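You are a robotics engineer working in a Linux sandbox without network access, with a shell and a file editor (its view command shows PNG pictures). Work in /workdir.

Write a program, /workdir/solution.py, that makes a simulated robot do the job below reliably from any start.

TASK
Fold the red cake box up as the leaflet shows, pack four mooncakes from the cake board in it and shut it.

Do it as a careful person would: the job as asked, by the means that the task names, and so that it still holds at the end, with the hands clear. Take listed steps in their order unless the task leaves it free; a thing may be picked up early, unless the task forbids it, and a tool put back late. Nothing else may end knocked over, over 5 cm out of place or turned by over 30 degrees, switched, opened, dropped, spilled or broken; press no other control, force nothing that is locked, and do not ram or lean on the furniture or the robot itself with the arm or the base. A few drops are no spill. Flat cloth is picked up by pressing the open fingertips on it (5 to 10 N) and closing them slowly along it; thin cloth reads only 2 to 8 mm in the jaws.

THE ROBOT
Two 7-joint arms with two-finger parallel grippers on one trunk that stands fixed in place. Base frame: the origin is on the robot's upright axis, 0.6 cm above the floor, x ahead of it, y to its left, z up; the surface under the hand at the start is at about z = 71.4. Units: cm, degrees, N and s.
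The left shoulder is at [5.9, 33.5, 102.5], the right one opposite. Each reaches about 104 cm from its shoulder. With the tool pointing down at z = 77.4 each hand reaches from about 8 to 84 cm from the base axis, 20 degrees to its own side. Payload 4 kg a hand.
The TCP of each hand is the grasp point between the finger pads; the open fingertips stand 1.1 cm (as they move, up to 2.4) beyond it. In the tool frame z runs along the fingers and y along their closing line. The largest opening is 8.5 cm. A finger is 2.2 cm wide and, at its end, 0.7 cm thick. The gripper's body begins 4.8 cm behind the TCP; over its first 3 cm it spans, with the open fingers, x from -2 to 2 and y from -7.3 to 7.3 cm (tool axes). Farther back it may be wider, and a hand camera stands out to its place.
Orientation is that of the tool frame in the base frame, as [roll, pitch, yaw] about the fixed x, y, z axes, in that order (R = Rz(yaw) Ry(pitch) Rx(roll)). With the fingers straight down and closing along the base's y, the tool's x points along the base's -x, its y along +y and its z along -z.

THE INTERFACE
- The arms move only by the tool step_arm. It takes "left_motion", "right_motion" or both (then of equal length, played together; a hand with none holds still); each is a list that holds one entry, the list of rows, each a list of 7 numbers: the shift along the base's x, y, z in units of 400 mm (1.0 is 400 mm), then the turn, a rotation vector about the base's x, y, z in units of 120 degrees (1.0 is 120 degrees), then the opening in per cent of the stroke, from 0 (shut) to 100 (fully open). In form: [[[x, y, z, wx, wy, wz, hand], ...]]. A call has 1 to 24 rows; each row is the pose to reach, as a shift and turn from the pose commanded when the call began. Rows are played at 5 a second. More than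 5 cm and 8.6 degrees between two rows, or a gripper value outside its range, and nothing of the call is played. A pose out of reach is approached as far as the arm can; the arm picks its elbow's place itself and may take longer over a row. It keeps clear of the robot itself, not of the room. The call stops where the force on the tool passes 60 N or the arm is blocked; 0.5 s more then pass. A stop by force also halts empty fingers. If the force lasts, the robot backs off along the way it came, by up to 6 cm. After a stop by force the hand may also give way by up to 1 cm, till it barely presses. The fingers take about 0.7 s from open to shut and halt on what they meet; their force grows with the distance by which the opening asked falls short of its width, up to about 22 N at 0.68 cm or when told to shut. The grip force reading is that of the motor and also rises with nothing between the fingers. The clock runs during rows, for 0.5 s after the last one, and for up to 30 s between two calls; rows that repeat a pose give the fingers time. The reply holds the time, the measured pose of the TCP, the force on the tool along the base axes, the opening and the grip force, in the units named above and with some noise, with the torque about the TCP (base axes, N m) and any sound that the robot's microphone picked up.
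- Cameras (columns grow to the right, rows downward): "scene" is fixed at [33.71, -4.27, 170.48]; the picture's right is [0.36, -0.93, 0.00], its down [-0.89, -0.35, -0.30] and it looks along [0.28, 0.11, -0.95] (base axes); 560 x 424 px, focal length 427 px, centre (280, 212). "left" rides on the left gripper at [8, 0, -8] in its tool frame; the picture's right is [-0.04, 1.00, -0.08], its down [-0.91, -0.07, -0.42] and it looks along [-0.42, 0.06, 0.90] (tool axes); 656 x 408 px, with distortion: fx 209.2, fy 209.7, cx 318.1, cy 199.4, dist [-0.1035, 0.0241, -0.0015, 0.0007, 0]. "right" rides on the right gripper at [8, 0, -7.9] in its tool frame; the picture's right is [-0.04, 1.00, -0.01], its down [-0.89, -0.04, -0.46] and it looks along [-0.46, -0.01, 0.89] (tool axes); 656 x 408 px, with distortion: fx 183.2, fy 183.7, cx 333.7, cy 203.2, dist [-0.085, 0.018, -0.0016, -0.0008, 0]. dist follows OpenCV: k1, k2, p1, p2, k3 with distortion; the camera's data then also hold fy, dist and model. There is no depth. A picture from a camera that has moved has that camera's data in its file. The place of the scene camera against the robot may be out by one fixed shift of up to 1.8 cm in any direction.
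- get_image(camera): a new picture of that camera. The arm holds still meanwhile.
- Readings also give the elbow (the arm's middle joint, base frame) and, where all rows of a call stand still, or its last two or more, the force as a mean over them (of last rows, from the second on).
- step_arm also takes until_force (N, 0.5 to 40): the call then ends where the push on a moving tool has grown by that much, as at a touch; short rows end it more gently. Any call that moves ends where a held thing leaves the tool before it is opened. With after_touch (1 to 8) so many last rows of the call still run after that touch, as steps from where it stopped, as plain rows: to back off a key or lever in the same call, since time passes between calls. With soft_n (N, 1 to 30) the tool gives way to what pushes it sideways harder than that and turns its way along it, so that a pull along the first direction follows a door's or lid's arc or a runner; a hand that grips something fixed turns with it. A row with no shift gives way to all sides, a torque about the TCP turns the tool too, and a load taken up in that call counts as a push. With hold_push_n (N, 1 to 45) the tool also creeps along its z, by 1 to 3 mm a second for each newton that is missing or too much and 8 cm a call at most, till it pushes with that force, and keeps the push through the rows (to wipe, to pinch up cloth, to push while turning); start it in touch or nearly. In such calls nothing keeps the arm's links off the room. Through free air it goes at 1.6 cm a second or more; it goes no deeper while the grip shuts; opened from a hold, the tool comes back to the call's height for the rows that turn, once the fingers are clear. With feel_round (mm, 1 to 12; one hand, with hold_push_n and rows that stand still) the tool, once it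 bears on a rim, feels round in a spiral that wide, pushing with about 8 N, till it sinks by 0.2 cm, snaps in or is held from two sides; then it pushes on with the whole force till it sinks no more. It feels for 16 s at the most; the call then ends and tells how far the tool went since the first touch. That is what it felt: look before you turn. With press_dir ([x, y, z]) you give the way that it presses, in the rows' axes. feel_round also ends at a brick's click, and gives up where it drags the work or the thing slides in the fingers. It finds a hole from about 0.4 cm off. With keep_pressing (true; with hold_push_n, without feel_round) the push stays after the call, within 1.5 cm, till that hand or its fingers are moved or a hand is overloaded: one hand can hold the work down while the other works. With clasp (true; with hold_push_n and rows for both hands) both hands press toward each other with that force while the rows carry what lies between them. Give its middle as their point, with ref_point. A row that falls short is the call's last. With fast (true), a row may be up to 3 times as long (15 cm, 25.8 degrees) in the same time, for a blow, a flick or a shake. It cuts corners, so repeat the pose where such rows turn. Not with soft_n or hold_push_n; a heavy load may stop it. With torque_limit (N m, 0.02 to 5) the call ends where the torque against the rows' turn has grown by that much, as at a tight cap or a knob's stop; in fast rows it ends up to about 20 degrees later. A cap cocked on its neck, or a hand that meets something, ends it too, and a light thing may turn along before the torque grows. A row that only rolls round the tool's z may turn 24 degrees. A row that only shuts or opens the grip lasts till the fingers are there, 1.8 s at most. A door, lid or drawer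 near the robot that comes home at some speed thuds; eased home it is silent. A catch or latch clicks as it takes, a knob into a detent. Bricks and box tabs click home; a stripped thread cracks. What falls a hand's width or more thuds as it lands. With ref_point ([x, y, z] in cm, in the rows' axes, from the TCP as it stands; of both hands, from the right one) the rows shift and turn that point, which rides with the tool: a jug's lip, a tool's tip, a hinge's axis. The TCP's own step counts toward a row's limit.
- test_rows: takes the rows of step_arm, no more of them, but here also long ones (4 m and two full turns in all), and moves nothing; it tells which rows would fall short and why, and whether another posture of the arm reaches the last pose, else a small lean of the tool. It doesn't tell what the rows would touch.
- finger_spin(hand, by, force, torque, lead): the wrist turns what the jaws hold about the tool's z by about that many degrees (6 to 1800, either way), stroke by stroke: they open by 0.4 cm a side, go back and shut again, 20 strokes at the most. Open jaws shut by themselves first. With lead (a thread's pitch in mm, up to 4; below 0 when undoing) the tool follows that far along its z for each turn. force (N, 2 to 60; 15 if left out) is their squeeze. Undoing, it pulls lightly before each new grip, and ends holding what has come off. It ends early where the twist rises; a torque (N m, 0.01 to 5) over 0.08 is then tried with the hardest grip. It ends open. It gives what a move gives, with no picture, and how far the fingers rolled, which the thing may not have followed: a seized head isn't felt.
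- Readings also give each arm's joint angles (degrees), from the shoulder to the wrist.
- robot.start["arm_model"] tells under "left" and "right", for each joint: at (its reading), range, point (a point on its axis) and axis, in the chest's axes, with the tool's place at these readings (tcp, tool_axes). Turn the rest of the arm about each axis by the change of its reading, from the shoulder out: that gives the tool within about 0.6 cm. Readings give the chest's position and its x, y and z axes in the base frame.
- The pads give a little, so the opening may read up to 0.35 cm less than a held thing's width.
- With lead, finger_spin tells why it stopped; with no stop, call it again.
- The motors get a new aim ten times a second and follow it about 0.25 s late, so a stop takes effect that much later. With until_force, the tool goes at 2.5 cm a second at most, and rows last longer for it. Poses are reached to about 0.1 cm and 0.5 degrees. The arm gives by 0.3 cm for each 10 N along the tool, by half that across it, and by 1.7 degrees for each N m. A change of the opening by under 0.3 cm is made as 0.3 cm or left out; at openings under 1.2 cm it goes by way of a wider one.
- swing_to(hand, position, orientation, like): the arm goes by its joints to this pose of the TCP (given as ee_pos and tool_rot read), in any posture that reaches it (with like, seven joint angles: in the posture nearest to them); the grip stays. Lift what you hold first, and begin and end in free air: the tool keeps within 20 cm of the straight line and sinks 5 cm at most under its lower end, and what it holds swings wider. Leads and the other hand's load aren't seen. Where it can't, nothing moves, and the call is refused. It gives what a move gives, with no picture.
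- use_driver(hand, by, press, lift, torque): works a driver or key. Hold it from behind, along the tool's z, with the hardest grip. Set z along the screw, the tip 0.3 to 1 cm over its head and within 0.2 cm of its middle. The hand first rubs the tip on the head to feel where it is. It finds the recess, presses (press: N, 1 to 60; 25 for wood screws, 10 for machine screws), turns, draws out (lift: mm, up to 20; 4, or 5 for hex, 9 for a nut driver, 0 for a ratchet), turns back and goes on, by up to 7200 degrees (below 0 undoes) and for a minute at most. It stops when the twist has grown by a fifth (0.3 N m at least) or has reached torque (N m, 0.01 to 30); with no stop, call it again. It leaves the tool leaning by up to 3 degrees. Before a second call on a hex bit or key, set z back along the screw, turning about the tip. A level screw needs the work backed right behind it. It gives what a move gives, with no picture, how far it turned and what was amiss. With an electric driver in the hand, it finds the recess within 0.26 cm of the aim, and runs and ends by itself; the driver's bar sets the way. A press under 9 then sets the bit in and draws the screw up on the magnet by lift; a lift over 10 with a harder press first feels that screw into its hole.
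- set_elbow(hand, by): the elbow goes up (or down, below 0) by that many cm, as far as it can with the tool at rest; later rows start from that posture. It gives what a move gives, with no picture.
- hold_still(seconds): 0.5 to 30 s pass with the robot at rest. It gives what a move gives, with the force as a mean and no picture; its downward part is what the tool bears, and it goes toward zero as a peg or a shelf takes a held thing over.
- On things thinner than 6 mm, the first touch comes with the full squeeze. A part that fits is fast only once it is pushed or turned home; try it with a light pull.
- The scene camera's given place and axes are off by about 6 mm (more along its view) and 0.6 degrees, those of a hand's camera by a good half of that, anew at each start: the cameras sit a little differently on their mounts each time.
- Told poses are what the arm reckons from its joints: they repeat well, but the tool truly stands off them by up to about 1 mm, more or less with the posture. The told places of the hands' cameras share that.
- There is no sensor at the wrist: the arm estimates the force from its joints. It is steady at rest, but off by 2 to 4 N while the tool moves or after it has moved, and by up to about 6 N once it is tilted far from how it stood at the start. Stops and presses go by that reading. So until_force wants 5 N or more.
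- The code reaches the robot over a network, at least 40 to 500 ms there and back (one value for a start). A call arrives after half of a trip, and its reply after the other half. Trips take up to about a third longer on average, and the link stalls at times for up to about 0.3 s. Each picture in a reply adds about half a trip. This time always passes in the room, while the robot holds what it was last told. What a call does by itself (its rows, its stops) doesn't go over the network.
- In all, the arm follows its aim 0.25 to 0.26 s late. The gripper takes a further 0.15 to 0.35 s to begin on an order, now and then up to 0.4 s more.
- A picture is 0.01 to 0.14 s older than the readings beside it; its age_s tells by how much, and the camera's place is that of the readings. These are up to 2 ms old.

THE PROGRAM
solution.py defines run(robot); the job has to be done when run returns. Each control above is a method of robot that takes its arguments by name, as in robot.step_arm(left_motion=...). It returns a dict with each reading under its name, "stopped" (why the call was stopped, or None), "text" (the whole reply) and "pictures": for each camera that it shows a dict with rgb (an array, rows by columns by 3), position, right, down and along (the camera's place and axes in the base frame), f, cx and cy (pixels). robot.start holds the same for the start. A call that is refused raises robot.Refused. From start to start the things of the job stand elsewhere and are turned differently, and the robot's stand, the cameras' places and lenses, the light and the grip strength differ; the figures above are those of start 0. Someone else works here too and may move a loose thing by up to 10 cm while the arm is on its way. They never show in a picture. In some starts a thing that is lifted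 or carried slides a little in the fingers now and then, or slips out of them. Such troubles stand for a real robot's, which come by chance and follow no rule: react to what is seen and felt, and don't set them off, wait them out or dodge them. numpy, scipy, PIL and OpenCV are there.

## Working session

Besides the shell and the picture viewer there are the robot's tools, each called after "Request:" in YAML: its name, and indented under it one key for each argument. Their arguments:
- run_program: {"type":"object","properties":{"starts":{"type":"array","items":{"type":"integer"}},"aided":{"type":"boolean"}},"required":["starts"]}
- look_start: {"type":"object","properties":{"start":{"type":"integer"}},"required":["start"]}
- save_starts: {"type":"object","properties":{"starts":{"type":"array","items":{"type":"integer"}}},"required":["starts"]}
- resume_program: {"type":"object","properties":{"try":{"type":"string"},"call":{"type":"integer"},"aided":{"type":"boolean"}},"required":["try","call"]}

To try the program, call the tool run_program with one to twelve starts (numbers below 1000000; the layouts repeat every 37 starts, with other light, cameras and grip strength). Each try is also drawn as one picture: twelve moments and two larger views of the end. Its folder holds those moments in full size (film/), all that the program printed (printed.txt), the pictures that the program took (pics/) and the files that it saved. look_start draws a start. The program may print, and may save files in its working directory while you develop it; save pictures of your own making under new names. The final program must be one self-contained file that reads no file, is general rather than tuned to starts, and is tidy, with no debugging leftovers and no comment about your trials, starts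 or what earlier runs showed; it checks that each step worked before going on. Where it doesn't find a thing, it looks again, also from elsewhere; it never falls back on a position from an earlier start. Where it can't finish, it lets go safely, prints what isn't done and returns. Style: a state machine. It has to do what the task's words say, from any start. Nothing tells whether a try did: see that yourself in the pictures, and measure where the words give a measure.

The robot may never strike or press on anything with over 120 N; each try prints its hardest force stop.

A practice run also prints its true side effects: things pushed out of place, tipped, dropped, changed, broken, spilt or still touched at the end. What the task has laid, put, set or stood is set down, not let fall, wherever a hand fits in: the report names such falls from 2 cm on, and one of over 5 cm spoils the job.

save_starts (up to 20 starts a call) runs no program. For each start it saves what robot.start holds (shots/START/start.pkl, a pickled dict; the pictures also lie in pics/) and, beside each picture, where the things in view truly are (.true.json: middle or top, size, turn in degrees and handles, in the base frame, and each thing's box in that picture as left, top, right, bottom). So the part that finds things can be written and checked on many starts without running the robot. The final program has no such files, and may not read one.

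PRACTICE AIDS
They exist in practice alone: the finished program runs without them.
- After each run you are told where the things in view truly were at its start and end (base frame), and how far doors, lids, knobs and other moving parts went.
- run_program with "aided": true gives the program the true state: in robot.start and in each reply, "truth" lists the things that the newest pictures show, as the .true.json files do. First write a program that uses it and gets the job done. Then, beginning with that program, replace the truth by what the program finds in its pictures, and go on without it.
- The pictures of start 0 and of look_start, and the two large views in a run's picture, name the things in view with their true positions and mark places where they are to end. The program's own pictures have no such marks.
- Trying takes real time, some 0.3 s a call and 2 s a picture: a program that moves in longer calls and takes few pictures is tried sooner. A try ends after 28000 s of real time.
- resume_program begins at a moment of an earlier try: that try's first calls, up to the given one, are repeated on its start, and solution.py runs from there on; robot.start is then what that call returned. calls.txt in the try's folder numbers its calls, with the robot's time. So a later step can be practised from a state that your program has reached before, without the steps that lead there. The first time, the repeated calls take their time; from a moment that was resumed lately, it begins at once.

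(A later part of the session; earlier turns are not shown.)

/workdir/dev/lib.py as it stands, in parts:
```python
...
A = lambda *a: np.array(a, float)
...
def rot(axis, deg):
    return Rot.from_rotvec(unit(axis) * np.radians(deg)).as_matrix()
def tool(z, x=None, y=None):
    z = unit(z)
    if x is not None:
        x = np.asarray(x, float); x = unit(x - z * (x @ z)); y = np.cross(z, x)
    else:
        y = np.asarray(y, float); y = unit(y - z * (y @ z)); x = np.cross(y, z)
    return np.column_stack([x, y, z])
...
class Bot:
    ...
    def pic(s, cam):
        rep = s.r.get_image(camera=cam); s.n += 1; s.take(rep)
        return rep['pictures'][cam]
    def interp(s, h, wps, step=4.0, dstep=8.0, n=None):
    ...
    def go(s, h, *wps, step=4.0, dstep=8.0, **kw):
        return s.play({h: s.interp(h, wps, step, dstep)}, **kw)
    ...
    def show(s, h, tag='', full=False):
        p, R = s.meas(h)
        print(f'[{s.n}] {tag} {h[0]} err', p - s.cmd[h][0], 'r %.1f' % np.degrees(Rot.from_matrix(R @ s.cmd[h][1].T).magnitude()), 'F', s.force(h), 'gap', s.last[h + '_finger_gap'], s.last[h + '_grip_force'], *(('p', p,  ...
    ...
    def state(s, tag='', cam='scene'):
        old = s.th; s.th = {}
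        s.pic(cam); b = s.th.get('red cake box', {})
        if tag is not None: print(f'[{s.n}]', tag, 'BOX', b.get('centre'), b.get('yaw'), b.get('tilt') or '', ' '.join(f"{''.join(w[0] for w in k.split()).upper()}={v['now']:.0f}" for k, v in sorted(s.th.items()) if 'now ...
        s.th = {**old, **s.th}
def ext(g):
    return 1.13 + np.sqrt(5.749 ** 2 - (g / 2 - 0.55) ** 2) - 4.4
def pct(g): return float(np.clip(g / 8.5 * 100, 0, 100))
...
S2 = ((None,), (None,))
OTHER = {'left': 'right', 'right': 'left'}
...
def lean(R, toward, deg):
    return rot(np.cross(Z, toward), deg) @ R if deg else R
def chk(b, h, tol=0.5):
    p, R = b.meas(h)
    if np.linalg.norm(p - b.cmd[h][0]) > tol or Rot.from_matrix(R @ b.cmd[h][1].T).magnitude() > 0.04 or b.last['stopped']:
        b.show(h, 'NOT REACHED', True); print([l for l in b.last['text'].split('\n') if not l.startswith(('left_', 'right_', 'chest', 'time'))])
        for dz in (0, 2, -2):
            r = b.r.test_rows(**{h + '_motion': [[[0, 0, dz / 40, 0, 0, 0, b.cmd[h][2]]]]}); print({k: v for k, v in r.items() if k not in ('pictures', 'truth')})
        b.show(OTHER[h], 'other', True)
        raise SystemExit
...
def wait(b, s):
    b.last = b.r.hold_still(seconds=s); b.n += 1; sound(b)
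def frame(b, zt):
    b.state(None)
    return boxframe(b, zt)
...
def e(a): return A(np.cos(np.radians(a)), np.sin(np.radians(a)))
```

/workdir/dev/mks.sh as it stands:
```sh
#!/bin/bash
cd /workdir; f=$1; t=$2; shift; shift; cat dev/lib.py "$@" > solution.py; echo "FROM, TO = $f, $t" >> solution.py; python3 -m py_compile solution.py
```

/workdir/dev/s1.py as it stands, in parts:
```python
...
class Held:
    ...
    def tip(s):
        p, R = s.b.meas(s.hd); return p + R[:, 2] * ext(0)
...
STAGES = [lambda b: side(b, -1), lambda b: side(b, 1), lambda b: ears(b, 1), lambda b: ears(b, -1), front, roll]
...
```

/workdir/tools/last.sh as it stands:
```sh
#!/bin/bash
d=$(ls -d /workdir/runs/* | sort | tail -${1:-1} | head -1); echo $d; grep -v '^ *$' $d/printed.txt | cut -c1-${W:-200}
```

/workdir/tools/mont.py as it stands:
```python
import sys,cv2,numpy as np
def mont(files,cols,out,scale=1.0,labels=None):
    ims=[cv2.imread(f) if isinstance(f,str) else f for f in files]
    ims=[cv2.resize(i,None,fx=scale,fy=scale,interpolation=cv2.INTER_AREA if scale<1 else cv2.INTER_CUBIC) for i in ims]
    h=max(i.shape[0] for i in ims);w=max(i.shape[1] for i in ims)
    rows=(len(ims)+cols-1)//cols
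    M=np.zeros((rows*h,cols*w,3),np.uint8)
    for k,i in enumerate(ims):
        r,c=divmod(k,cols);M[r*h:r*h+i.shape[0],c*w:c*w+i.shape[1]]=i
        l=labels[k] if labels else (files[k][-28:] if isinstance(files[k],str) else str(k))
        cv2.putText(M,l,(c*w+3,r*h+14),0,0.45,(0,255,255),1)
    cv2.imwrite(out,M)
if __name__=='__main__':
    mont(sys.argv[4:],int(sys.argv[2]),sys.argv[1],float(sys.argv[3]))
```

View /workdir/v/a.png

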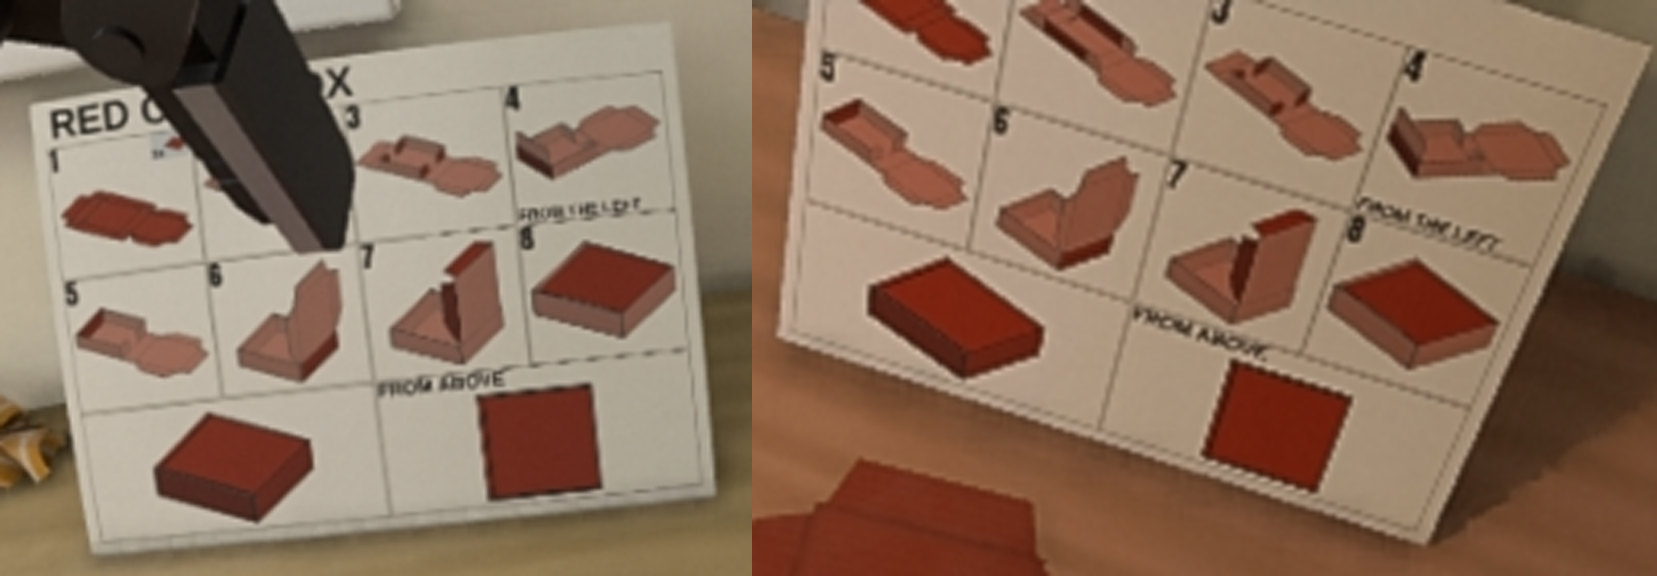

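```bash
cd /workdir && cat > dev/s2.py <<'E'
def force_go(b, h, *wps, **kw):
    for i in range(3):
        if b.go(h, *wps, **kw): return
        if 'left the tool' not in b.last['stopped']: raise SystemExit
        wps = wps[-1:]
class Pinch:
    def __init__(s, b, hd='right', x=2.5, press=True):
        s.b, s.hd, s.x = b, hd, x
        s.W, s.ex, s.ey = frame(b, zt); s.R = tool(-Z, x=-s.ex if hd == 'right' else s.ex)
        b.go(hd, tip(s.W(x, -7.8, 9), s.R, 3)); chk(b, hd)
        b.go(hd, tip(s.W(x, -7.8, 1.0), s.R, 3), step=1.5); b.go(hd, tip(s.W(x, -7.8, 1.0), s.R, 0), *S2, *S2); b.show(hd, 'pinch')
        if press: s.press()
    def press(s): s.b.go(s.hd, tip(s.W(s.x, -7.8, -0.3), s.R, 0), step=0.5); s.b.show(s.hd, 'press')
    def tilt(s, a):
        T = rot(s.ex, a); o = s.W(s.x, -8.3, 0); return tip(o + T @ (s.W(s.x, -7.8, 1.0) - o), T @ s.R)
    def off(s):
        force_go(s.b, s.hd, tip(s.W(s.x, -7.8, 0.6), s.R, 0)); force_go(s.b, s.hd, *[tip(s.W(s.x, -7.8, 0.8), s.R, 3)] * 4); s.b.go(s.hd, tip(s.W(s.x, -7.8, 9), s.R, 3))
    def L(s, be, x, r, n=0):
        T = rot(s.ex, be); return s.W(x, 8.15, 0.15) + T @ (r * s.ey + n * Z)
def raise_lid(b):
    W, ex, ey = frame(b, zt)
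    Rw = lean(tool(-Z, x=ex), -ex, 55)
    b.go('left', tip(W(-16, -8, 13), tool(-Z, x=ex)), tip(W(-15, 19, 8), Rw)); chk(b, 'left'); b.show('left', full=True)
    k = Pinch(b, press=False)
    b.go('right', *[k.tilt(a) for a in range(3, 22, 3)]); b.show('right', 'tilt', True); b.state('tilt', 'left')
    b.go('left', tip(W(-8.5, 19, 7), Rw), step=2); b.state('under', 'left')
    b.go('right', *[k.tilt(a) for a in range(18, -1, -2)]); b.show('right', 'flat'); b.show('left'); b.state('flat', 'left')
    k.press()
    for be in (45, 60, 75, 88):
        b.go('left', *[tip(k.L(t, -8.7, 14, np.interp(t, [35, 90], [-2.6, -1.4])), Rw) for t in (be - 8, be)], step=1.5); b.show('left', be); b.state(be, 'left')
    wait(b, 3); b.state('held')
    b.go('left', *[tip(k.L(t, -8.7, 14, -2), Rw) for t in (75, 60, 45)], tip(k.L(45, -15, 14, -2), Rw), step=2); b.state('rest', 'left')
    k.off(); b.state('off')
STAGES += [raise_lid]
E
dev/mks.sh 6 6 dev/s1.py dev/s2.py
```

```text
(no output)
```

Request:
resume_program:
  try: "030_start33"
  call: 160
  aided: true

```text
start 33: the program ran to its end; ended at 320 s after 29 calls; force stops 0; side effects: none; picture: runs/031_start33/film.png
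truly, at the start (base frame, cm): red cake box middle [48.4, 5.7, 71.7], turned -88.0 degrees; mooncake middle [49.7, -16.3, 74.1], turned 116.0 degrees; red cake box inside top [48.5, 5.7, 71.8], turned -88.0 degrees; mooncake middle [58.5, -15.6, 74.1], turned -158.0 degrees; mooncake middle [49.7, -29.2, 74.1], turned 38.0 degrees; mooncake middle [56.2, -25.2, 74.1], turned -35.0 degrees; red cake box left side middle [48.1, 15.5, 71.7], turned to 0.0 degrees (shut 90.0, open 0.0); red cake box left front ear middle [37.6, 15.2, 71.7], turned to -0.0 degrees (shut 90.0, open 0.0); red cake box front wall middle [38.0, 5.4, 71.7], turned to -0.0 degrees (shut 90.0, open 0.0); cake board middle [53.7, -22.5, 72.1], turned 101.0 degrees; red cake box wall top middle [35.6, 5.3, 71.7], turned to -0.0 degrees (shut 90.0, open 0.0); red cake box inner wall middle [33.1, 5.3, 71.7], turned to 0.0 degrees (shut 90.0, open 0.0); red cake box left back ear middle [58.4, 15.7, 71.7], turned to 0.0 degrees (shut 90.0, open 0.0); red cake box back wall middle [58.7, 6.0, 71.7], turned to -0.0 degrees (shut 90.0, open 0.0); red cake box right side middle [48.6, -4.1, 71.7], turned to 0.0 degrees (shut 90.0, open 0.0); red cake box right front ear middle [38.1, -4.4, 71.7], turned to -0.0 degrees (shut 90.0, open 0.0)
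truly, at the end (base frame, cm): red cake box middle [49.6, 6.3, 71.7], turned -89.0 degrees; mooncake middle [49.7, -16.3, 74.1], turned 116.0 degrees; red cake box inside top [49.7, 6.3, 71.8], turned -89.0 degrees; mooncake middle [58.5, -15.6, 74.1], turned -158.0 degrees; mooncake middle [49.7, -29.2, 74.1], turned 38.0 degrees; mooncake middle [56.2, -25.2, 74.1], turned -35.0 degrees; red cake box wall top middle [41.7, 6.2, 76.0], turned to 86.4 degrees (shut 90.0, open 0.0); red cake box left lid wing middle [67.6, 15.5, 78.7], turned to 1.5 degrees (shut 90.0, open 0.0); red cake box inner wall middle [42.1, 6.2, 73.9], turned to 92.7 degrees (shut 90.0, open 0.0); red cake box front wall middle [41.4, 6.2, 73.8], turned to 89.3 degrees (shut 90.0, open 0.0); red cake box right side middle [49.7, -1.3, 73.8], turned to 90.1 degrees (shut 90.0, open 0.0); red cake box left side middle [49.4, 13.9, 73.8], turned to 90.7 degrees (shut 90.0, open 0.0); red cake box lid middle [67.6, 6.6, 78.5], turned to -0.5 degrees (shut 90.0, open 0.0); red cake box left back ear middle [57.3, 11.6, 73.8], turned to 90.3 degrees (shut 90.0, open 0.0); red cake box lid flap middle [75.3, 6.8, 83.7], turned to 0.0 degrees (shut 90.0, open 0.0); red cake box right back ear middle [57.4, 1.2, 73.8], turned to 91.1 degrees (shut 90.0, open 0.0)
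truly, parts that move: red cake box left side turns from 90 (shut) to 0 (open) degrees: 0 at the start, 0 to 90.7 on the way, 90.7 at the end; red cake box left front ear turns from 90 (shut) to 0 (open) degrees: -0 at the start, -0 to 92.7 on the way, 89.6 at the end; red cake box front wall turns from 90 (shut) to 0 (open) degrees: -0 at the start, -0 to 90.7 on the way, 89.3 at the end; red cake box wall top turns from 90 (shut) to 0 (open) degrees: -0 at the start, -0 to 93.9 on the way, 86.4 at the end; red cake box inner wall turns from 90 (shut) to 0 (open) degrees: 0 at the start, 0 to 139.3 on the way, 92.7 at the end; red cake box left back ear turns from 90 (shut) to 0 (open) degrees: 0 at the start, 0 to 90.3 on the way, 90.3 at the end; red cake box back wall turns from 90 (shut) to 0 (open) degrees: -0 at the start, -1.5 to -0 on the way, -1.5 at the end; red cake box right side turns from 90 (shut) to 0 (open) degrees: 0 at the start, 0 to 90.1 on the way, 90.1 at the end
```

```bash
cd /workdir && tools/last.sh
```

```text
/workdir/runs/031_start33
=== stage 6 after call 0
[2]  l err [ 0.   -0.03  0.01] r 0.4 F [-2.4 -0.3  2.6] gap 0.0 76.6 p [68.16 23.48 80.88] q [-34  79 -55  60   0  63 101] el [39.6, 56.9, 110.69]
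[6] pinch r err [ 0.01 -0.04 -0.  ] r 0.4 F [-0.7 -0.5  1. ] gap 0.94 95.8
[7] tilt r err [ 0.01 -0.03 -0.02] r 0.4 F [0.8 0.7 1.5] gap 0.94 95.5 p [40.47  3.44 74.84] q [ 62  45   7 110  42  18  -6] el [20.6, -6.89, 132.1]
[8] tilt BOX [48.9, 6.1, 74.6] -89.0 21 FW=90 IW=93 LFE=90 LS=91 RBE=91 RFE=90 RS=90 WT=88
[10] under BOX [48.9, 6.1, 74.6] -89.0 21 LBE=90
[11] flat r err [-0.01  0.05  0.07] r 0.7 F [-0.8 -1.   2.5] gap 0.94 95.6
[11]  l err [-0.07  0.05  0.02] r 0.4 F [-0.2  3.1  0. ] gap 0.0 76.0
[12] flat BOX [49.5, 6.2, 71.9] -89.0 2 LLW=3 L=10
[13] press r err [0.18 0.36 1.35] r 0.6 F [-3.8  0.9 20.4] gap 0.94 96.2
[14] 45 l err [-0.09  0.05  0.1 ] r 0.4 F [-3.1  0.8  2.6] gap 0.0 76.2
[15] 45 BOX [49.8, 6.7, 71.9] -89.0 2 
[16] 60 l err [0.07 0.01 0.03] r 0.4 F [-1.   1.1  1.7] gap 0.0 76.3
[17] 60 BOX [49.8, 6.7, 71.9] -89.0 2 LLW=2
[18] 75 l err [-0.06 -0.03  0.04] r 0.4 F [-0.4 -0.3  0.3] gap 0.0 75.9
[19] 75 BOX [49.8, 6.7, 71.9] -89.0 1 
[20] 88 l err [-0.03 -0.01  0.05] r 0.5 F [-0.9 -0.5  2.7] gap 0.0 75.8
[21] 88 BOX [49.7, 6.8, 71.9] -88.0 1 L=9
[23] held BOX [49.8, 6.7, 71.8] -88.0 1 L=7
[25] rest BOX [49.8, 6.7, 71.8] -89.0 1 LLW=2 L=-0
[29] off BOX [49.6, 6.3, 71.7] -89.0  FW=89 WT=86
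=== end 29
```

```bash
cd /workdir && ls runs/031_start33/pics/*.png | tr '\n' ' '; python3 tools/mont.py v/a.png 4 0.55 $(ls runs/031_start33/pics/*.png | tail -12)
```

```text
runs/031_start33/pics/193_left.png runs/031_start33/pics/194_scene.png runs/031_start33/pics/196_scene.png runs/031_start33/pics/201_left.png runs/031_start33/pics/203_left.png runs/031_start33/pics/205_left.png runs/031_start33/pics/209_left.png runs/031_start33/pics/211_left.png runs/031_start33/pics/213_left.png runs/031_start33/pics/215_left.png runs/031_start33/pics/217_scene.png runs/031_start33/pics/219_left.png runs/031_start33/pics/223_scene.png 
```

View /workdir/v/a.png

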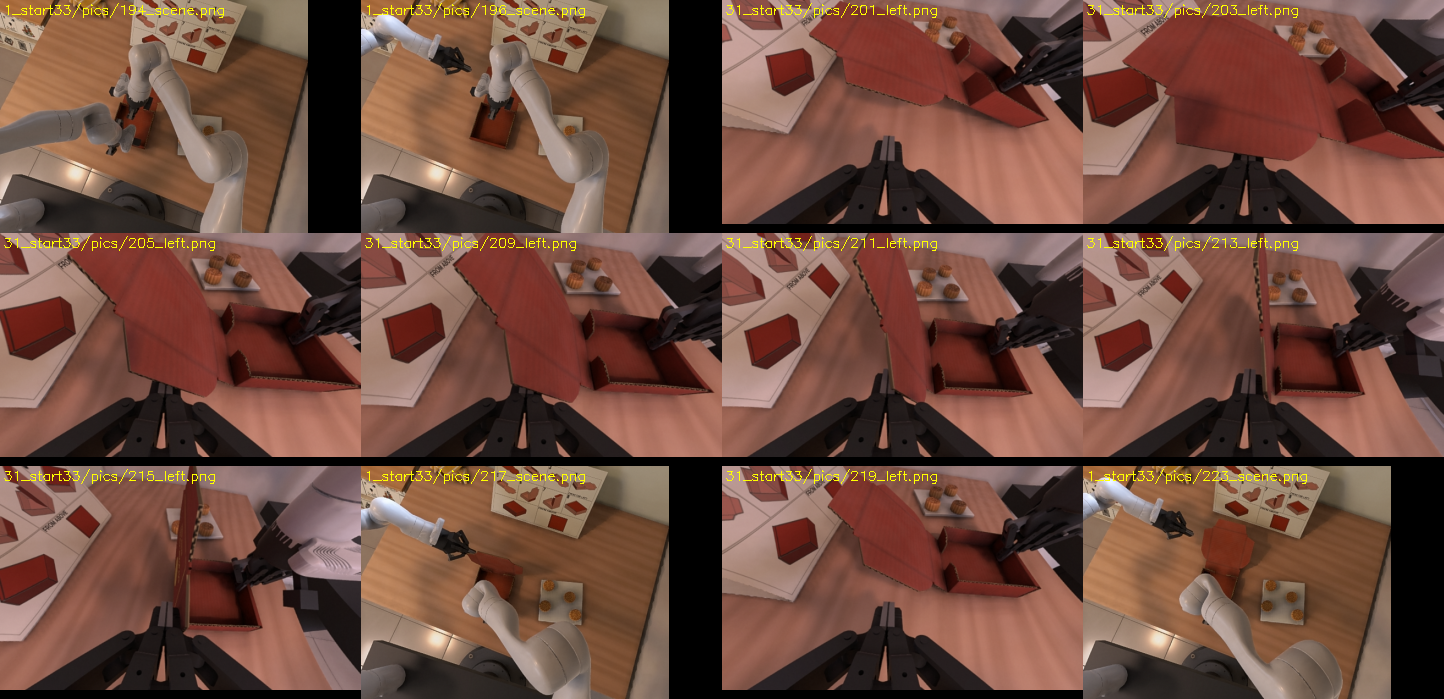

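```bash
cd /workdir && python3 - <<'E'
s=open('dev/lib.py').read()
s=s.replace("""        s.pic(cam); b = s.th.get('red cake box', {})
""","""        s.pic(cam); b = s.th.get('red cake box', {})
        if 'lid' in s.th and 'back wall' not in s.th:
            t = s.th['lid']; v = A(*(s.th['lid flap']['pivot'] if 'lid flap' in s.th else t['centre'])) - A(*t['pivot']); ey = np.cross(Z, t['axis'])
            s.th['back wall '] = {'now': np.degrees(np.arctan2(-v[2], -v @ ey)) + 180 - t['now']}
""")
open('dev/lib.py','w').write(s)
s=open('dev/s2.py').read()
s=s.replace("def __init__(s, b, hd='right', x=2.5, press=True):","def __init__(s, b, hd='right', x=2.5, press=True, ln=0):")
s=s.replace("s.R = tool(-Z, x=-s.ex if hd == 'right' else s.ex)","U = s.ex if hd == 'right' else -s.ex; s.R = lean(tool(-Z, x=-U), U, ln)")
s=s.replace("STAGES += [raise_lid]","""
def wing(b, sg):
    wk = 'left' if sg < 0 else 'right'; hd = OTHER[wk]
    W, ex, ey = frame(b, zt); U, F = sg * ex, -ey; yl = 9.3
    b.go(wk, tip(W(sg * 16, 15, 20), tool(-Z, x=-U), 8)); chk(b, wk)
    k = Pinch(b, hd, -sg * 2.5, ln=15); W = k.W
    def G(o, ph, g, z=16.5):
        er = e(ph)[0] * U + e(ph)[1] * F; n = e(ph + 90)[0] * U + e(ph + 90)[1] * F
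        return tip(W(sg * 7.22, yl, z) + o[0] * U + o[1] * F + n * max(g, .3) / 2, tool(-Z, x=-er), g)
    def cap(be, g, up=0): return G((2.2, yl - 8.15 - 18.5 * e(be)[0]), 0, g, 18.5 * e(be)[1] - 1.9 + up)
    def face(ph, g, s=2.2): return G(s * e(ph) - .15 * e(ph + 90), ph, g)
    def V(th, g=None):
        ph = (th - 180) / 2; return G(A(-2.8, -.15) + 1.1 * e(ph), ph, g or 5.6 * e(-ph)[1] + .3)
    def do(tag, *w, **kw):
        force_go(b, wk, *w, **kw); b.show(wk, tag); b.state('', wk)
    b.go(wk, cap(24, 8, 11)); chk(b, wk)
    do('down', cap(24, 8), step=2)
    do('up', *[cap(be, np.interp(be, [50, 86], [8, 3])) for be in np.linspace(30, 86, 10)], step=2)
    do('grip', face(0, 2), *S2, face(0, 1), *S2, face(0, 0), *S2)
    for ph in (20, 60, 100): do(ph, *[face(t, 0) for t in np.linspace(max(0, ph - 40), ph, 8)[1:]])
    wait(b, 1)
    do('back', *[face(t, 0) for t in (92, 84, 76, 68)])
    do('open', face(66, 2), *S2, face(64, 4), *S2, face(62, 6), *S2)
    do('round', face(55, 7, 1), face(45, 7, 0), face(22, 7, 0), face(0, 7, 0), face(0, 7, -1.7))
    do('out', *[V(t, 7) for t in (150, 120, 90, 60, 35)])
    for th in (40, 70, 95, 120, 145, 168): do(th, V(th), *S2, dstep=5)
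    wait(b, 4)
    do('rel', V(160, 2.5), *S2, V(160, 6), *S2)
    do('off', G((-1.5, -3), -10, 6, 17), G((-1.5, -6), -10, 6, 25), step=2)
    k.off()
STAGES += [raise_lid, lambda b: wing(b, -1), lambda b: wing(b, 1)]
""")
open('dev/s2.py','w').write(s)
E
dev/mks.sh 7 7 dev/s1.py dev/s2.py; tail -1 runs/031_start33/calls.txt
```

```text
189 319.5 s get_image
```

Request:
resume_program:
  try: "031_start33"
  call: 189
  aided: true

```text
start 33: the program ran to its end; ended at 386 s after 49 calls; force stops 0; side effects: none; picture: runs/032_start33/film.png
truly, at the start (base frame, cm): red cake box middle [48.4, 5.7, 71.7], turned -88.0 degrees; mooncake middle [49.7, -16.3, 74.1], turned 116.0 degrees; red cake box inside top [48.5, 5.7, 71.8], turned -88.0 degrees; mooncake middle [58.5, -15.6, 74.1], turned -158.0 degrees; mooncake middle [49.7, -29.2, 74.1], turned 38.0 degrees; mooncake middle [56.2, -25.2, 74.1], turned -35.0 degrees; red cake box left side middle [48.1, 15.5, 71.7], turned to 0.0 degrees (shut 90.0, open 0.0); red cake box left front ear middle [37.6, 15.2, 71.7], turned to -0.0 degrees (shut 90.0, open 0.0); red cake box front wall middle [38.0, 5.4, 71.7], turned to -0.0 degrees (shut 90.0, open 0.0); cake board middle [53.7, -22.5, 72.1], turned 101.0 degrees; red cake box wall top middle [35.6, 5.3, 71.7], turned to -0.0 degrees (shut 90.0, open 0.0); red cake box inner wall middle [33.1, 5.3, 71.7], turned to 0.0 degrees (shut 90.0, open 0.0); red cake box left back ear middle [58.4, 15.7, 71.7], turned to 0.0 degrees (shut 90.0, open 0.0); red cake box back wall middle [58.7, 6.0, 71.7], turned to -0.0 degrees (shut 90.0, open 0.0); red cake box right side middle [48.6, -4.1, 71.7], turned to 0.0 degrees (shut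 90.0, open 0.0); red cake box right front ear middle [38.1, -4.4, 71.7], turned to -0.0 degrees (shut 90.0, open 0.0)
truly, at the end (base frame, cm): red cake box middle [49.7, 6.5, 71.7], turned -88.0 degrees; mooncake middle [49.7, -16.3, 74.1], turned 116.0 degrees; red cake box inside top [49.8, 6.5, 71.8], turned -88.0 degrees; mooncake middle [58.5, -15.6, 74.1], turned -158.0 degrees; mooncake middle [49.7, -29.2, 74.1], turned 38.0 degrees; mooncake middle [56.2, -25.2, 74.1], turned -35.0 degrees; red cake box wall top middle [41.8, 6.2, 76.0], turned to 84.6 degrees (shut 90.0, open 0.0); red cake box right front ear middle [42.0, 1.3, 73.8], turned to 89.5 degrees (shut 90.0, open 0.0); red cake box inner wall middle [42.2, 6.2, 73.9], turned to 94.4 degrees (shut 90.0, open 0.0); red cake box front wall middle [41.5, 6.2, 73.8], turned to 89.3 degrees (shut 90.0, open 0.0); red cake box right side middle [49.9, -1.2, 73.8], turned to 90.0 degrees (shut 90.0, open 0.0); red cake box left side middle [49.4, 14.1, 73.8], turned to 90.6 degrees (shut 90.0, open 0.0); red cake box right back ear middle [57.6, 1.5, 73.8], turned to 91.0 degrees (shut 90.0, open 0.0); red cake box left lid wing middle [66.8, 14.1, 80.0], turned to 92.8 degrees (shut 90.0, open 0.0); red cake box left back ear middle [57.3, 11.9, 73.8], turned to 90.1 degrees (shut 90.0, open 0.0); red cake box back wall middle [59.6, 6.7, 72.9], turned to 35.4 degrees (shut 90.0, open 0.0)
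truly, parts that move: red cake box left side turns from 90 (shut) to 0 (open) degrees: 0 at the start, 0 to 90.7 on the way, 90.6 at the end; red cake box left front ear turns from 90 (shut) to 0 (open) degrees: -0 at the start, -0 to 89.8 on the way, 89.6 at the end; red cake box front wall turns from 90 (shut) to 0 (open) degrees: -0 at the start, -0 to 90.5 on the way, 89.3 at the end; red cake box wall top turns from 90 (shut) to 0 (open) degrees: -0 at the start, -0 to 88.5 on the way, 84.6 at the end; red cake box inner wall turns from 90 (shut) to 0 (open) degrees: 0 at the start, 0 to 94.9 on the way, 94.4 at the end; red cake box left back ear turns from 90 (shut) to 0 (open) degrees: 0 at the start, 0 to 90.3 on the way, 90.1 at the end; red cake box back wall turns from 90 (shut) to 0 (open) degrees: -0 at the start, -1.5 to 35.8 on the way, 35.4 at the end; red cake box right side turns from 90 (shut) to 0 (open) degrees: 0 at the start, 0 to 90.1 on the way, 90 at the end
```

```bash
cd /workdir && tools/last.sh
```

```text
/workdir/runs/032_start33
=== stage 7 after call 0
[6] pinch r err [ 0.01 -0.02  0.04] r 0.3 F [-0.8  1.6 -0.1] gap 0.94 95.0
[7] press r err [0.29 0.41 1.35] r 0.3 F [-3.9  3.2 22.7] gap 0.94 96.2
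[9] down l err [-0.03  0.08  0.03] r 0.5 F [-2.5  0.   0.7] gap 7.99 0.0
[10]  BOX [50.0, 6.8, 71.8] -88.0 1 BW=31 FW=90 IW=95 LBE=90 LFE=90 LLW=1 LS=91 L=-1 RS=90 WT=86
[11] up l err [-0.06  0.05 -0.  ] r 0.4 F [-1.8 -0.9 -0.5] gap 3.02 0.5
[12]  BOX [49.9, 6.9, 71.8] -88.0 1 BW=82 L=7 RBE=91
[13] grip l err [-0.06 -0.   -0.03] r 0.4 F [-2.9  1.3  1.9] gap 0.29 90.0
[14]  BOX [49.9, 6.9, 71.8] -88.0 1 BW=81 LLW=-0 L=9
[15] 20 l err [-0.05  0.09 -0.  ] r 0.3 F [-2.4  0.4  2.3] gap 0.29 89.7
[16]  BOX [50.0, 6.9, 71.8] -88.0 1 BW=82 LLW=19
[17] 60 l err [ 0.06  0.08 -0.01] r 0.3 F [-1.3 -0.1  0. ] gap 0.29 89.5
[18]  BOX [50.0, 6.8, 71.8] -89.0 1 BW=84 LLW=60 L=6
[19] 100 l err [0.09 0.21 0.02] r 0.5 F [0.1 2.8 0.7] gap 0.29 89.7
[20]  BOX [50.0, 6.7, 71.8] -89.0 1 BW=86 LLW=100 L=4 LF=-10
[22] back l err [ 0.02  0.04 -0.07] r 0.3 F [0.6 1.  1.7] gap 0.29 90.2
[23]  BOX [50.0, 6.7, 71.8] -89.0 1 BW=84 LLW=68 L=6 LF=-1
[24] open l err [ 0.03  0.09 -0.03] r 0.3 F [1.3 2.5 1.8] gap 6.01 1.4
[25]  BOX [50.0, 6.6, 71.8] -89.0 1 BW=83 LLW=62 L=7
[26] round l err [0.21 0.96 0.1 ] r 1.7 F [-0.9 12.8  5.5] gap 6.98 2.2
[27]  BOX [50.5, 5.7, 71.9] -93.0 2 BW=81 LLW=93
[28] out l err [-0.05  0.05 -0.01] r 0.4 F [ 0.2 -2.2  2.1] gap 6.98 0.2
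[29]  BOX [50.0, 6.8, 71.8] -89.0 1 BW=85 LLW=54 L=7 LF=0
[30] 40 l err [-0.03 -0.02 -0.01] r 0.3 F [-0.2  0.3  1.7] gap 5.62 0.1
[31]  BOX [50.0, 6.9, 71.8] -88.0 1 
[32] 70 l err [ 0.01  0.07 -0.08] r 0.3 F [-1.8  1.8  0.3] gap 4.93 0.4
[33]  BOX [50.0, 6.7, 71.9] -89.0 1 BW=86 LLW=62
[34] 95 l err [ 0.03  0.26 -0.07] r 0.1 F [-1.   4.9 -1.1] gap 4.1 1.5
[35]  BOX [50.1, 6.6, 71.9] -90.0 1 LLW=85
[36] 120 l err [ 0.03  0.36 -0.06] r 0.2 F [0.  4.3 1.6] gap 3.13 0.9
[37]  BOX [50.2, 6.4, 71.9] -90.0 1 BW=85 LLW=105
[38] 145 l err [ 0.08  0.43 -0.07] r 0.3 F [-1.1  7.5  3.6] gap 1.84 2.5
[39]  BOX [50.3, 6.2, 71.9] -91.0 1 BW=83 LLW=127 LF=2
[40] 168 l err [ 0.06  0.47 -0.09] r 0.6 F [-1.   5.5  1.8] gap 0.86 3.2
[41]  BOX [50.3, 6.2, 71.8] -91.0 1 BW=84 LLW=159 L=7
[43] rel l err [-0.    0.04  0.02] r 0.3 F [-0.9 -0.1  7.5] gap 6.05 0.0
[44]  BOX [49.8, 6.7, 71.7] -88.0  BW=81 LLW=93 L=11 RFE=90
[45] off l err [-0.02  0.04 -0.09] r 0.2 F [ 0.8 -0.6  1.7] gap 6.05 0.1
[46]  BOX [50.0, 6.9, 71.8] -88.0 1 BW=35
=== end 49
```

```bash
cd /workdir && python3 tools/mont.py v/a.png 4 0.55 $(ls runs/032_start33/pics/*left.png | tail -16)
```

```text
(no output)
```

View /workdir/v/a.png

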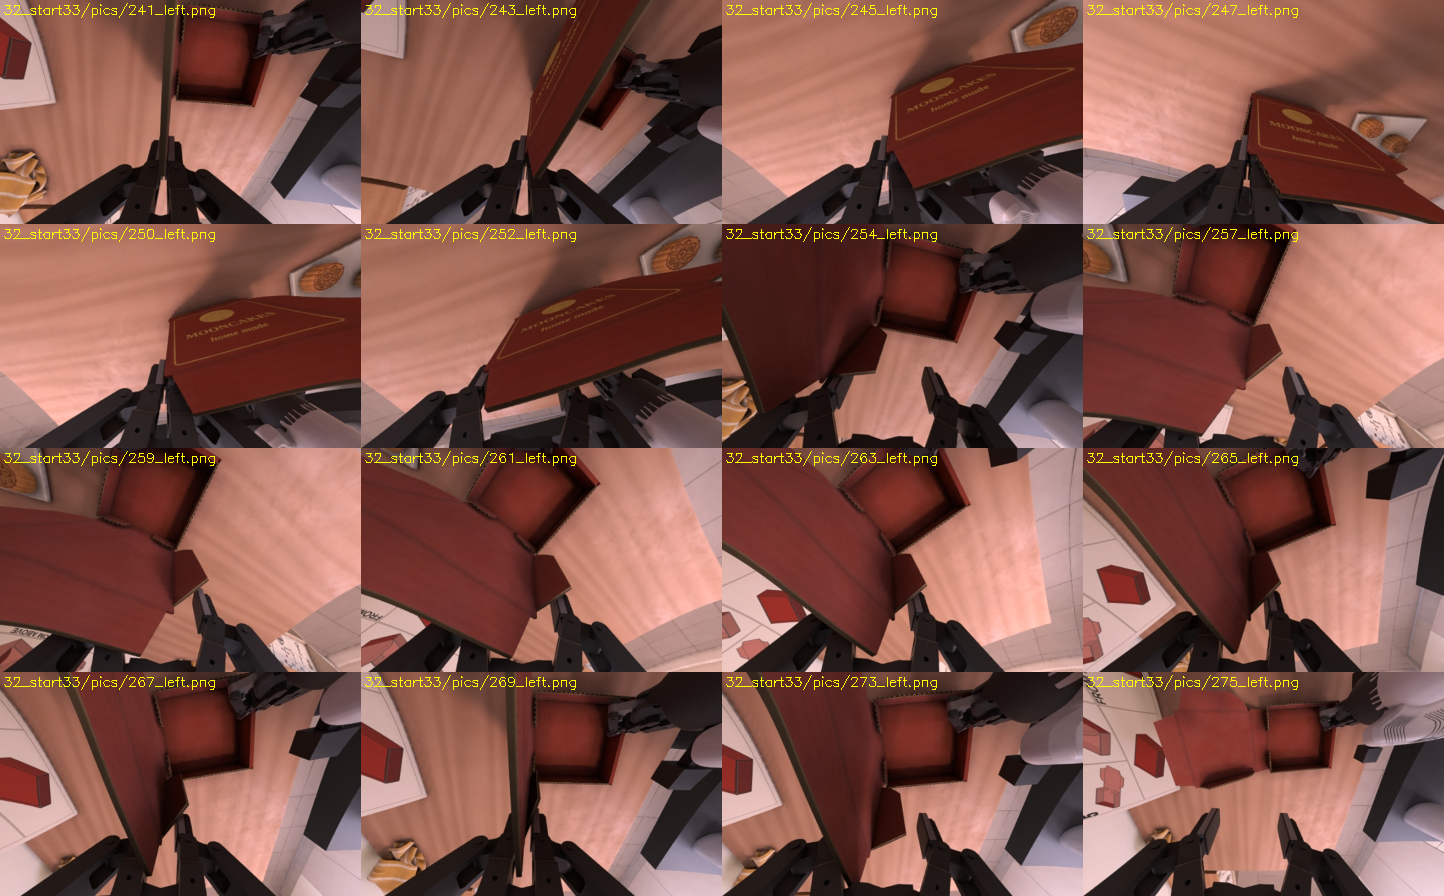

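```bash
cd /workdir && python3 - <<'E'
s=open('dev/s2.py').read()
s=s.replace("k = Pinch(b, hd, -sg * 2.5, ln=15); W = k.W","k = Held(b, hd, 0, 0, lambda ex, ey: lean(tool(-Z, x=-ey), -sg * ex, 25)); W = k.W; ex, ey = k.ex, k.ey")
a=s.index("    do('round'"); c=s.index("STAGES +=")
s=s[:a]+"""    def piv(ph, c): return G(A(*c) + 1.1 * e(ph), ph, 7)
    do('round', *[piv(t, (.7, .85)) for t in (50, 30, 10, -10, -30)])
    do('round2', piv(-50, (.7, .3)), piv(-72, (.5, -.7)))
    do('in', piv(-72, (-2.8, -.7)), step=1)
    def V(th, g=None):
        ph = (th - 180) / 2; return G(A(-2.8, np.interp(th, [60, 140], [-.7, -.15])) + 1.1 * e(ph), ph, g or 5.6 * e(-ph)[1] + .3)
    for th in (60, 90, 120, 145, 168): do(th, V(th), *S2, dstep=5)
    do('flat', V(180, .001), *S2)
    wait(b, 3)
    do('rel', V(170, 2.5), *S2, V(170, 6), *S2)
    do('off', G((-1.5, -3), -5, 6, 17), G((-1.5, -6), -5, 6, 25), step=2)
    k.off()
def flap(b):
    wk, hd = 'left', 'right'
    W, ex, ey = frame(b, zt)
    b.go(wk, tip(W(-16, 15, 25), tool(-Z, x=ex), 8)); chk(b, wk)
    k = Held(b, hd, 2, 0, lambda ex, ey: lean(tool(-Z, x=-ey), ex, 25)); W = k.W; ex, ey = k.ex, k.ey
    R0 = lean(tool(-Z, x=ex), -ex, 15)
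    def cap(be, g, up=0): return tip(W(-1, 8.15 + 23 * e(be)[0] - g / 2, 23 * e(be)[1] - 1.9 + up), R0, g)
    def face(be, th, g=0, r=1.4):
        c = A(8.15, .15) + 19.55 * e(be) + r * e(be + th) + (max(g, .3) / 2 - .15) * e(be + th + 90); return tip(W(-1, *c), rot(ex, be + th - 90) @ R0, g)
    def do(tag, *w, **kw):
        force_go(b, wk, *w, **kw); b.show(wk, tag, True); b.state('', wk)
    b.go(wk, cap(26, 8, 11)); chk(b, wk)
    do('down', cap(26, 8), step=2)
    do('up', *[cap(be, np.interp(be, [50, 86], [8, 3])) for be in np.linspace(30, 86, 10)], step=2)
    do('grip', face(87, 3, 2), *S2, face(87, 3, 1), *S2, face(87, 3), *S2)
    path = lambda t: face(np.interp(t, [3, 70, 145], [87, 35, 15]), t)
    t0 = 3
    for t1 in (30, 70, 110, 130, 140, 147):
        do(t1, *[path(t) for t in np.linspace(t0, t1, 8)[1:]], step=2); t0 = t1
    wait(b, 4)
    do('back', *[face(np.interp(t, [85, 145], [28, 15]), t) for t in np.linspace(140, 85, 9)])
    do('open', face(28, 85, 2), *S2, *S2, face(28, 85, 2, 10))
    k.off(); b.state()
STAGES += [raise_lid, lambda b: wing(b, -1), lambda b: wing(b, 1), flap]
"""
open('dev/s2.py','w').write(s)
E
dev/mks.sh 7 9 dev/s1.py dev/s2.py
```

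```text
(no output)
```

Request:
resume_program:
  try: "031_start33"
  call: 189
  aided: true

```text
start 33: the program ran to its end; ended at 498 s after 128 calls; force stops 0; side effects: none; picture: runs/033_start33/film.png
truly, at the start (base frame, cm): red cake box middle [48.4, 5.7, 71.7], turned -88.0 degrees; mooncake middle [49.7, -16.3, 74.1], turned 116.0 degrees; red cake box inside top [48.5, 5.7, 71.8], turned -88.0 degrees; mooncake middle [58.5, -15.6, 74.1], turned -158.0 degrees; mooncake middle [49.7, -29.2, 74.1], turned 38.0 degrees; mooncake middle [56.2, -25.2, 74.1], turned -35.0 degrees; red cake box left side middle [48.1, 15.5, 71.7], turned to 0.0 degrees (shut 90.0, open 0.0); red cake box left front ear middle [37.6, 15.2, 71.7], turned to -0.0 degrees (shut 90.0, open 0.0); red cake box front wall middle [38.0, 5.4, 71.7], turned to -0.0 degrees (shut 90.0, open 0.0); cake board middle [53.7, -22.5, 72.1], turned 101.0 degrees; red cake box wall top middle [35.6, 5.3, 71.7], turned to -0.0 degrees (shut 90.0, open 0.0); red cake box inner wall middle [33.1, 5.3, 71.7], turned to 0.0 degrees (shut 90.0, open 0.0); red cake box left back ear middle [58.4, 15.7, 71.7], turned to 0.0 degrees (shut 90.0, open 0.0); red cake box back wall middle [58.7, 6.0, 71.7], turned to -0.0 degrees (shut 90.0, open 0.0); red cake box right side middle [48.6, -4.1, 71.7], turned to 0.0 degrees (shut 90.0, open 0.0); red cake box right front ear middle [38.1, -4.4, 71.7], turned to -0.0 degrees (shut 90.0, open 0.0)
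truly, at the end (base frame, cm): red cake box middle [49.8, 5.8, 71.7], turned -82.0 degrees; mooncake middle [49.7, -16.3, 74.1], turned 116.0 degrees; red cake box inside top [50.0, 5.8, 71.8], turned -82.0 degrees; mooncake middle [58.5, -15.6, 74.1], turned -158.0 degrees; mooncake middle [49.7, -29.2, 74.1], turned 38.0 degrees; red cake box right side middle [50.8, -1.7, 73.8], turned to 91.7 degrees (shut 90.0, open 0.0); red cake box wall top middle [42.1, 4.7, 76.0], turned to 86.3 degrees (shut 90.0, open 0.0); red cake box lid flap middle [74.9, 9.1, 81.6], turned to 84.8 degrees (shut 90.0, open 0.0); red cake box inner wall middle [42.4, 4.8, 73.9], turned to 92.8 degrees (shut 90.0, open 0.0); red cake box right back ear middle [58.2, 1.7, 73.7], turned to 91.0 degrees (shut 90.0, open 0.0); red cake box front wall middle [41.7, 4.7, 73.8], turned to 89.3 degrees (shut 90.0, open 0.0); red cake box left side middle [48.8, 13.3, 73.8], turned to 90.6 degrees (shut 90.0, open 0.0); red cake box left back ear middle [56.9, 12.0, 73.8], turned to 90.2 degrees (shut 90.0, open 0.0); red cake box left front ear middle [41.4, 9.6, 73.8], turned to 89.6 degrees (shut 90.0, open 0.0); red cake box back wall middle [59.9, 7.1, 72.4], turned to 20.6 degrees (shut 90.0, open 0.0); red cake box left lid wing middle [67.3, 16.3, 77.9], turned to 55.2 degrees (shut 90.0, open 0.0)
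truly, parts that move: red cake box left side turns from 90 (shut) to 0 (open) degrees: 0 at the start, 0 to 90.7 on the way, 90.6 at the end; red cake box left front ear turns from 90 (shut) to 0 (open) degrees: -0 at the start, -0 to 89.6 on the way, 89.6 at the end; red cake box front wall turns from 90 (shut) to 0 (open) degrees: -0 at the start, -0 to 89.3 on the way, 89.3 at the end; red cake box wall top turns from 90 (shut) to 0 (open) degrees: -0 at the start, -0 to 86.4 on the way, 86.3 at the end; red cake box inner wall turns from 90 (shut) to 0 (open) degrees: 0 at the start, 0 to 92.8 on the way, 92.8 at the end; red cake box left back ear turns from 90 (shut) to 0 (open) degrees: 0 at the start, 0 to 90.3 on the way, 90.2 at the end; red cake box back wall turns from 90 (shut) to 0 (open) degrees: -0 at the start, -0 to 81.2 on the way, 20.6 at the end; red cake box right side turns from 90 (shut) to 0 (open) degrees: 0 at the start, 0 to 91.8 on the way, 91.7 at the end
```

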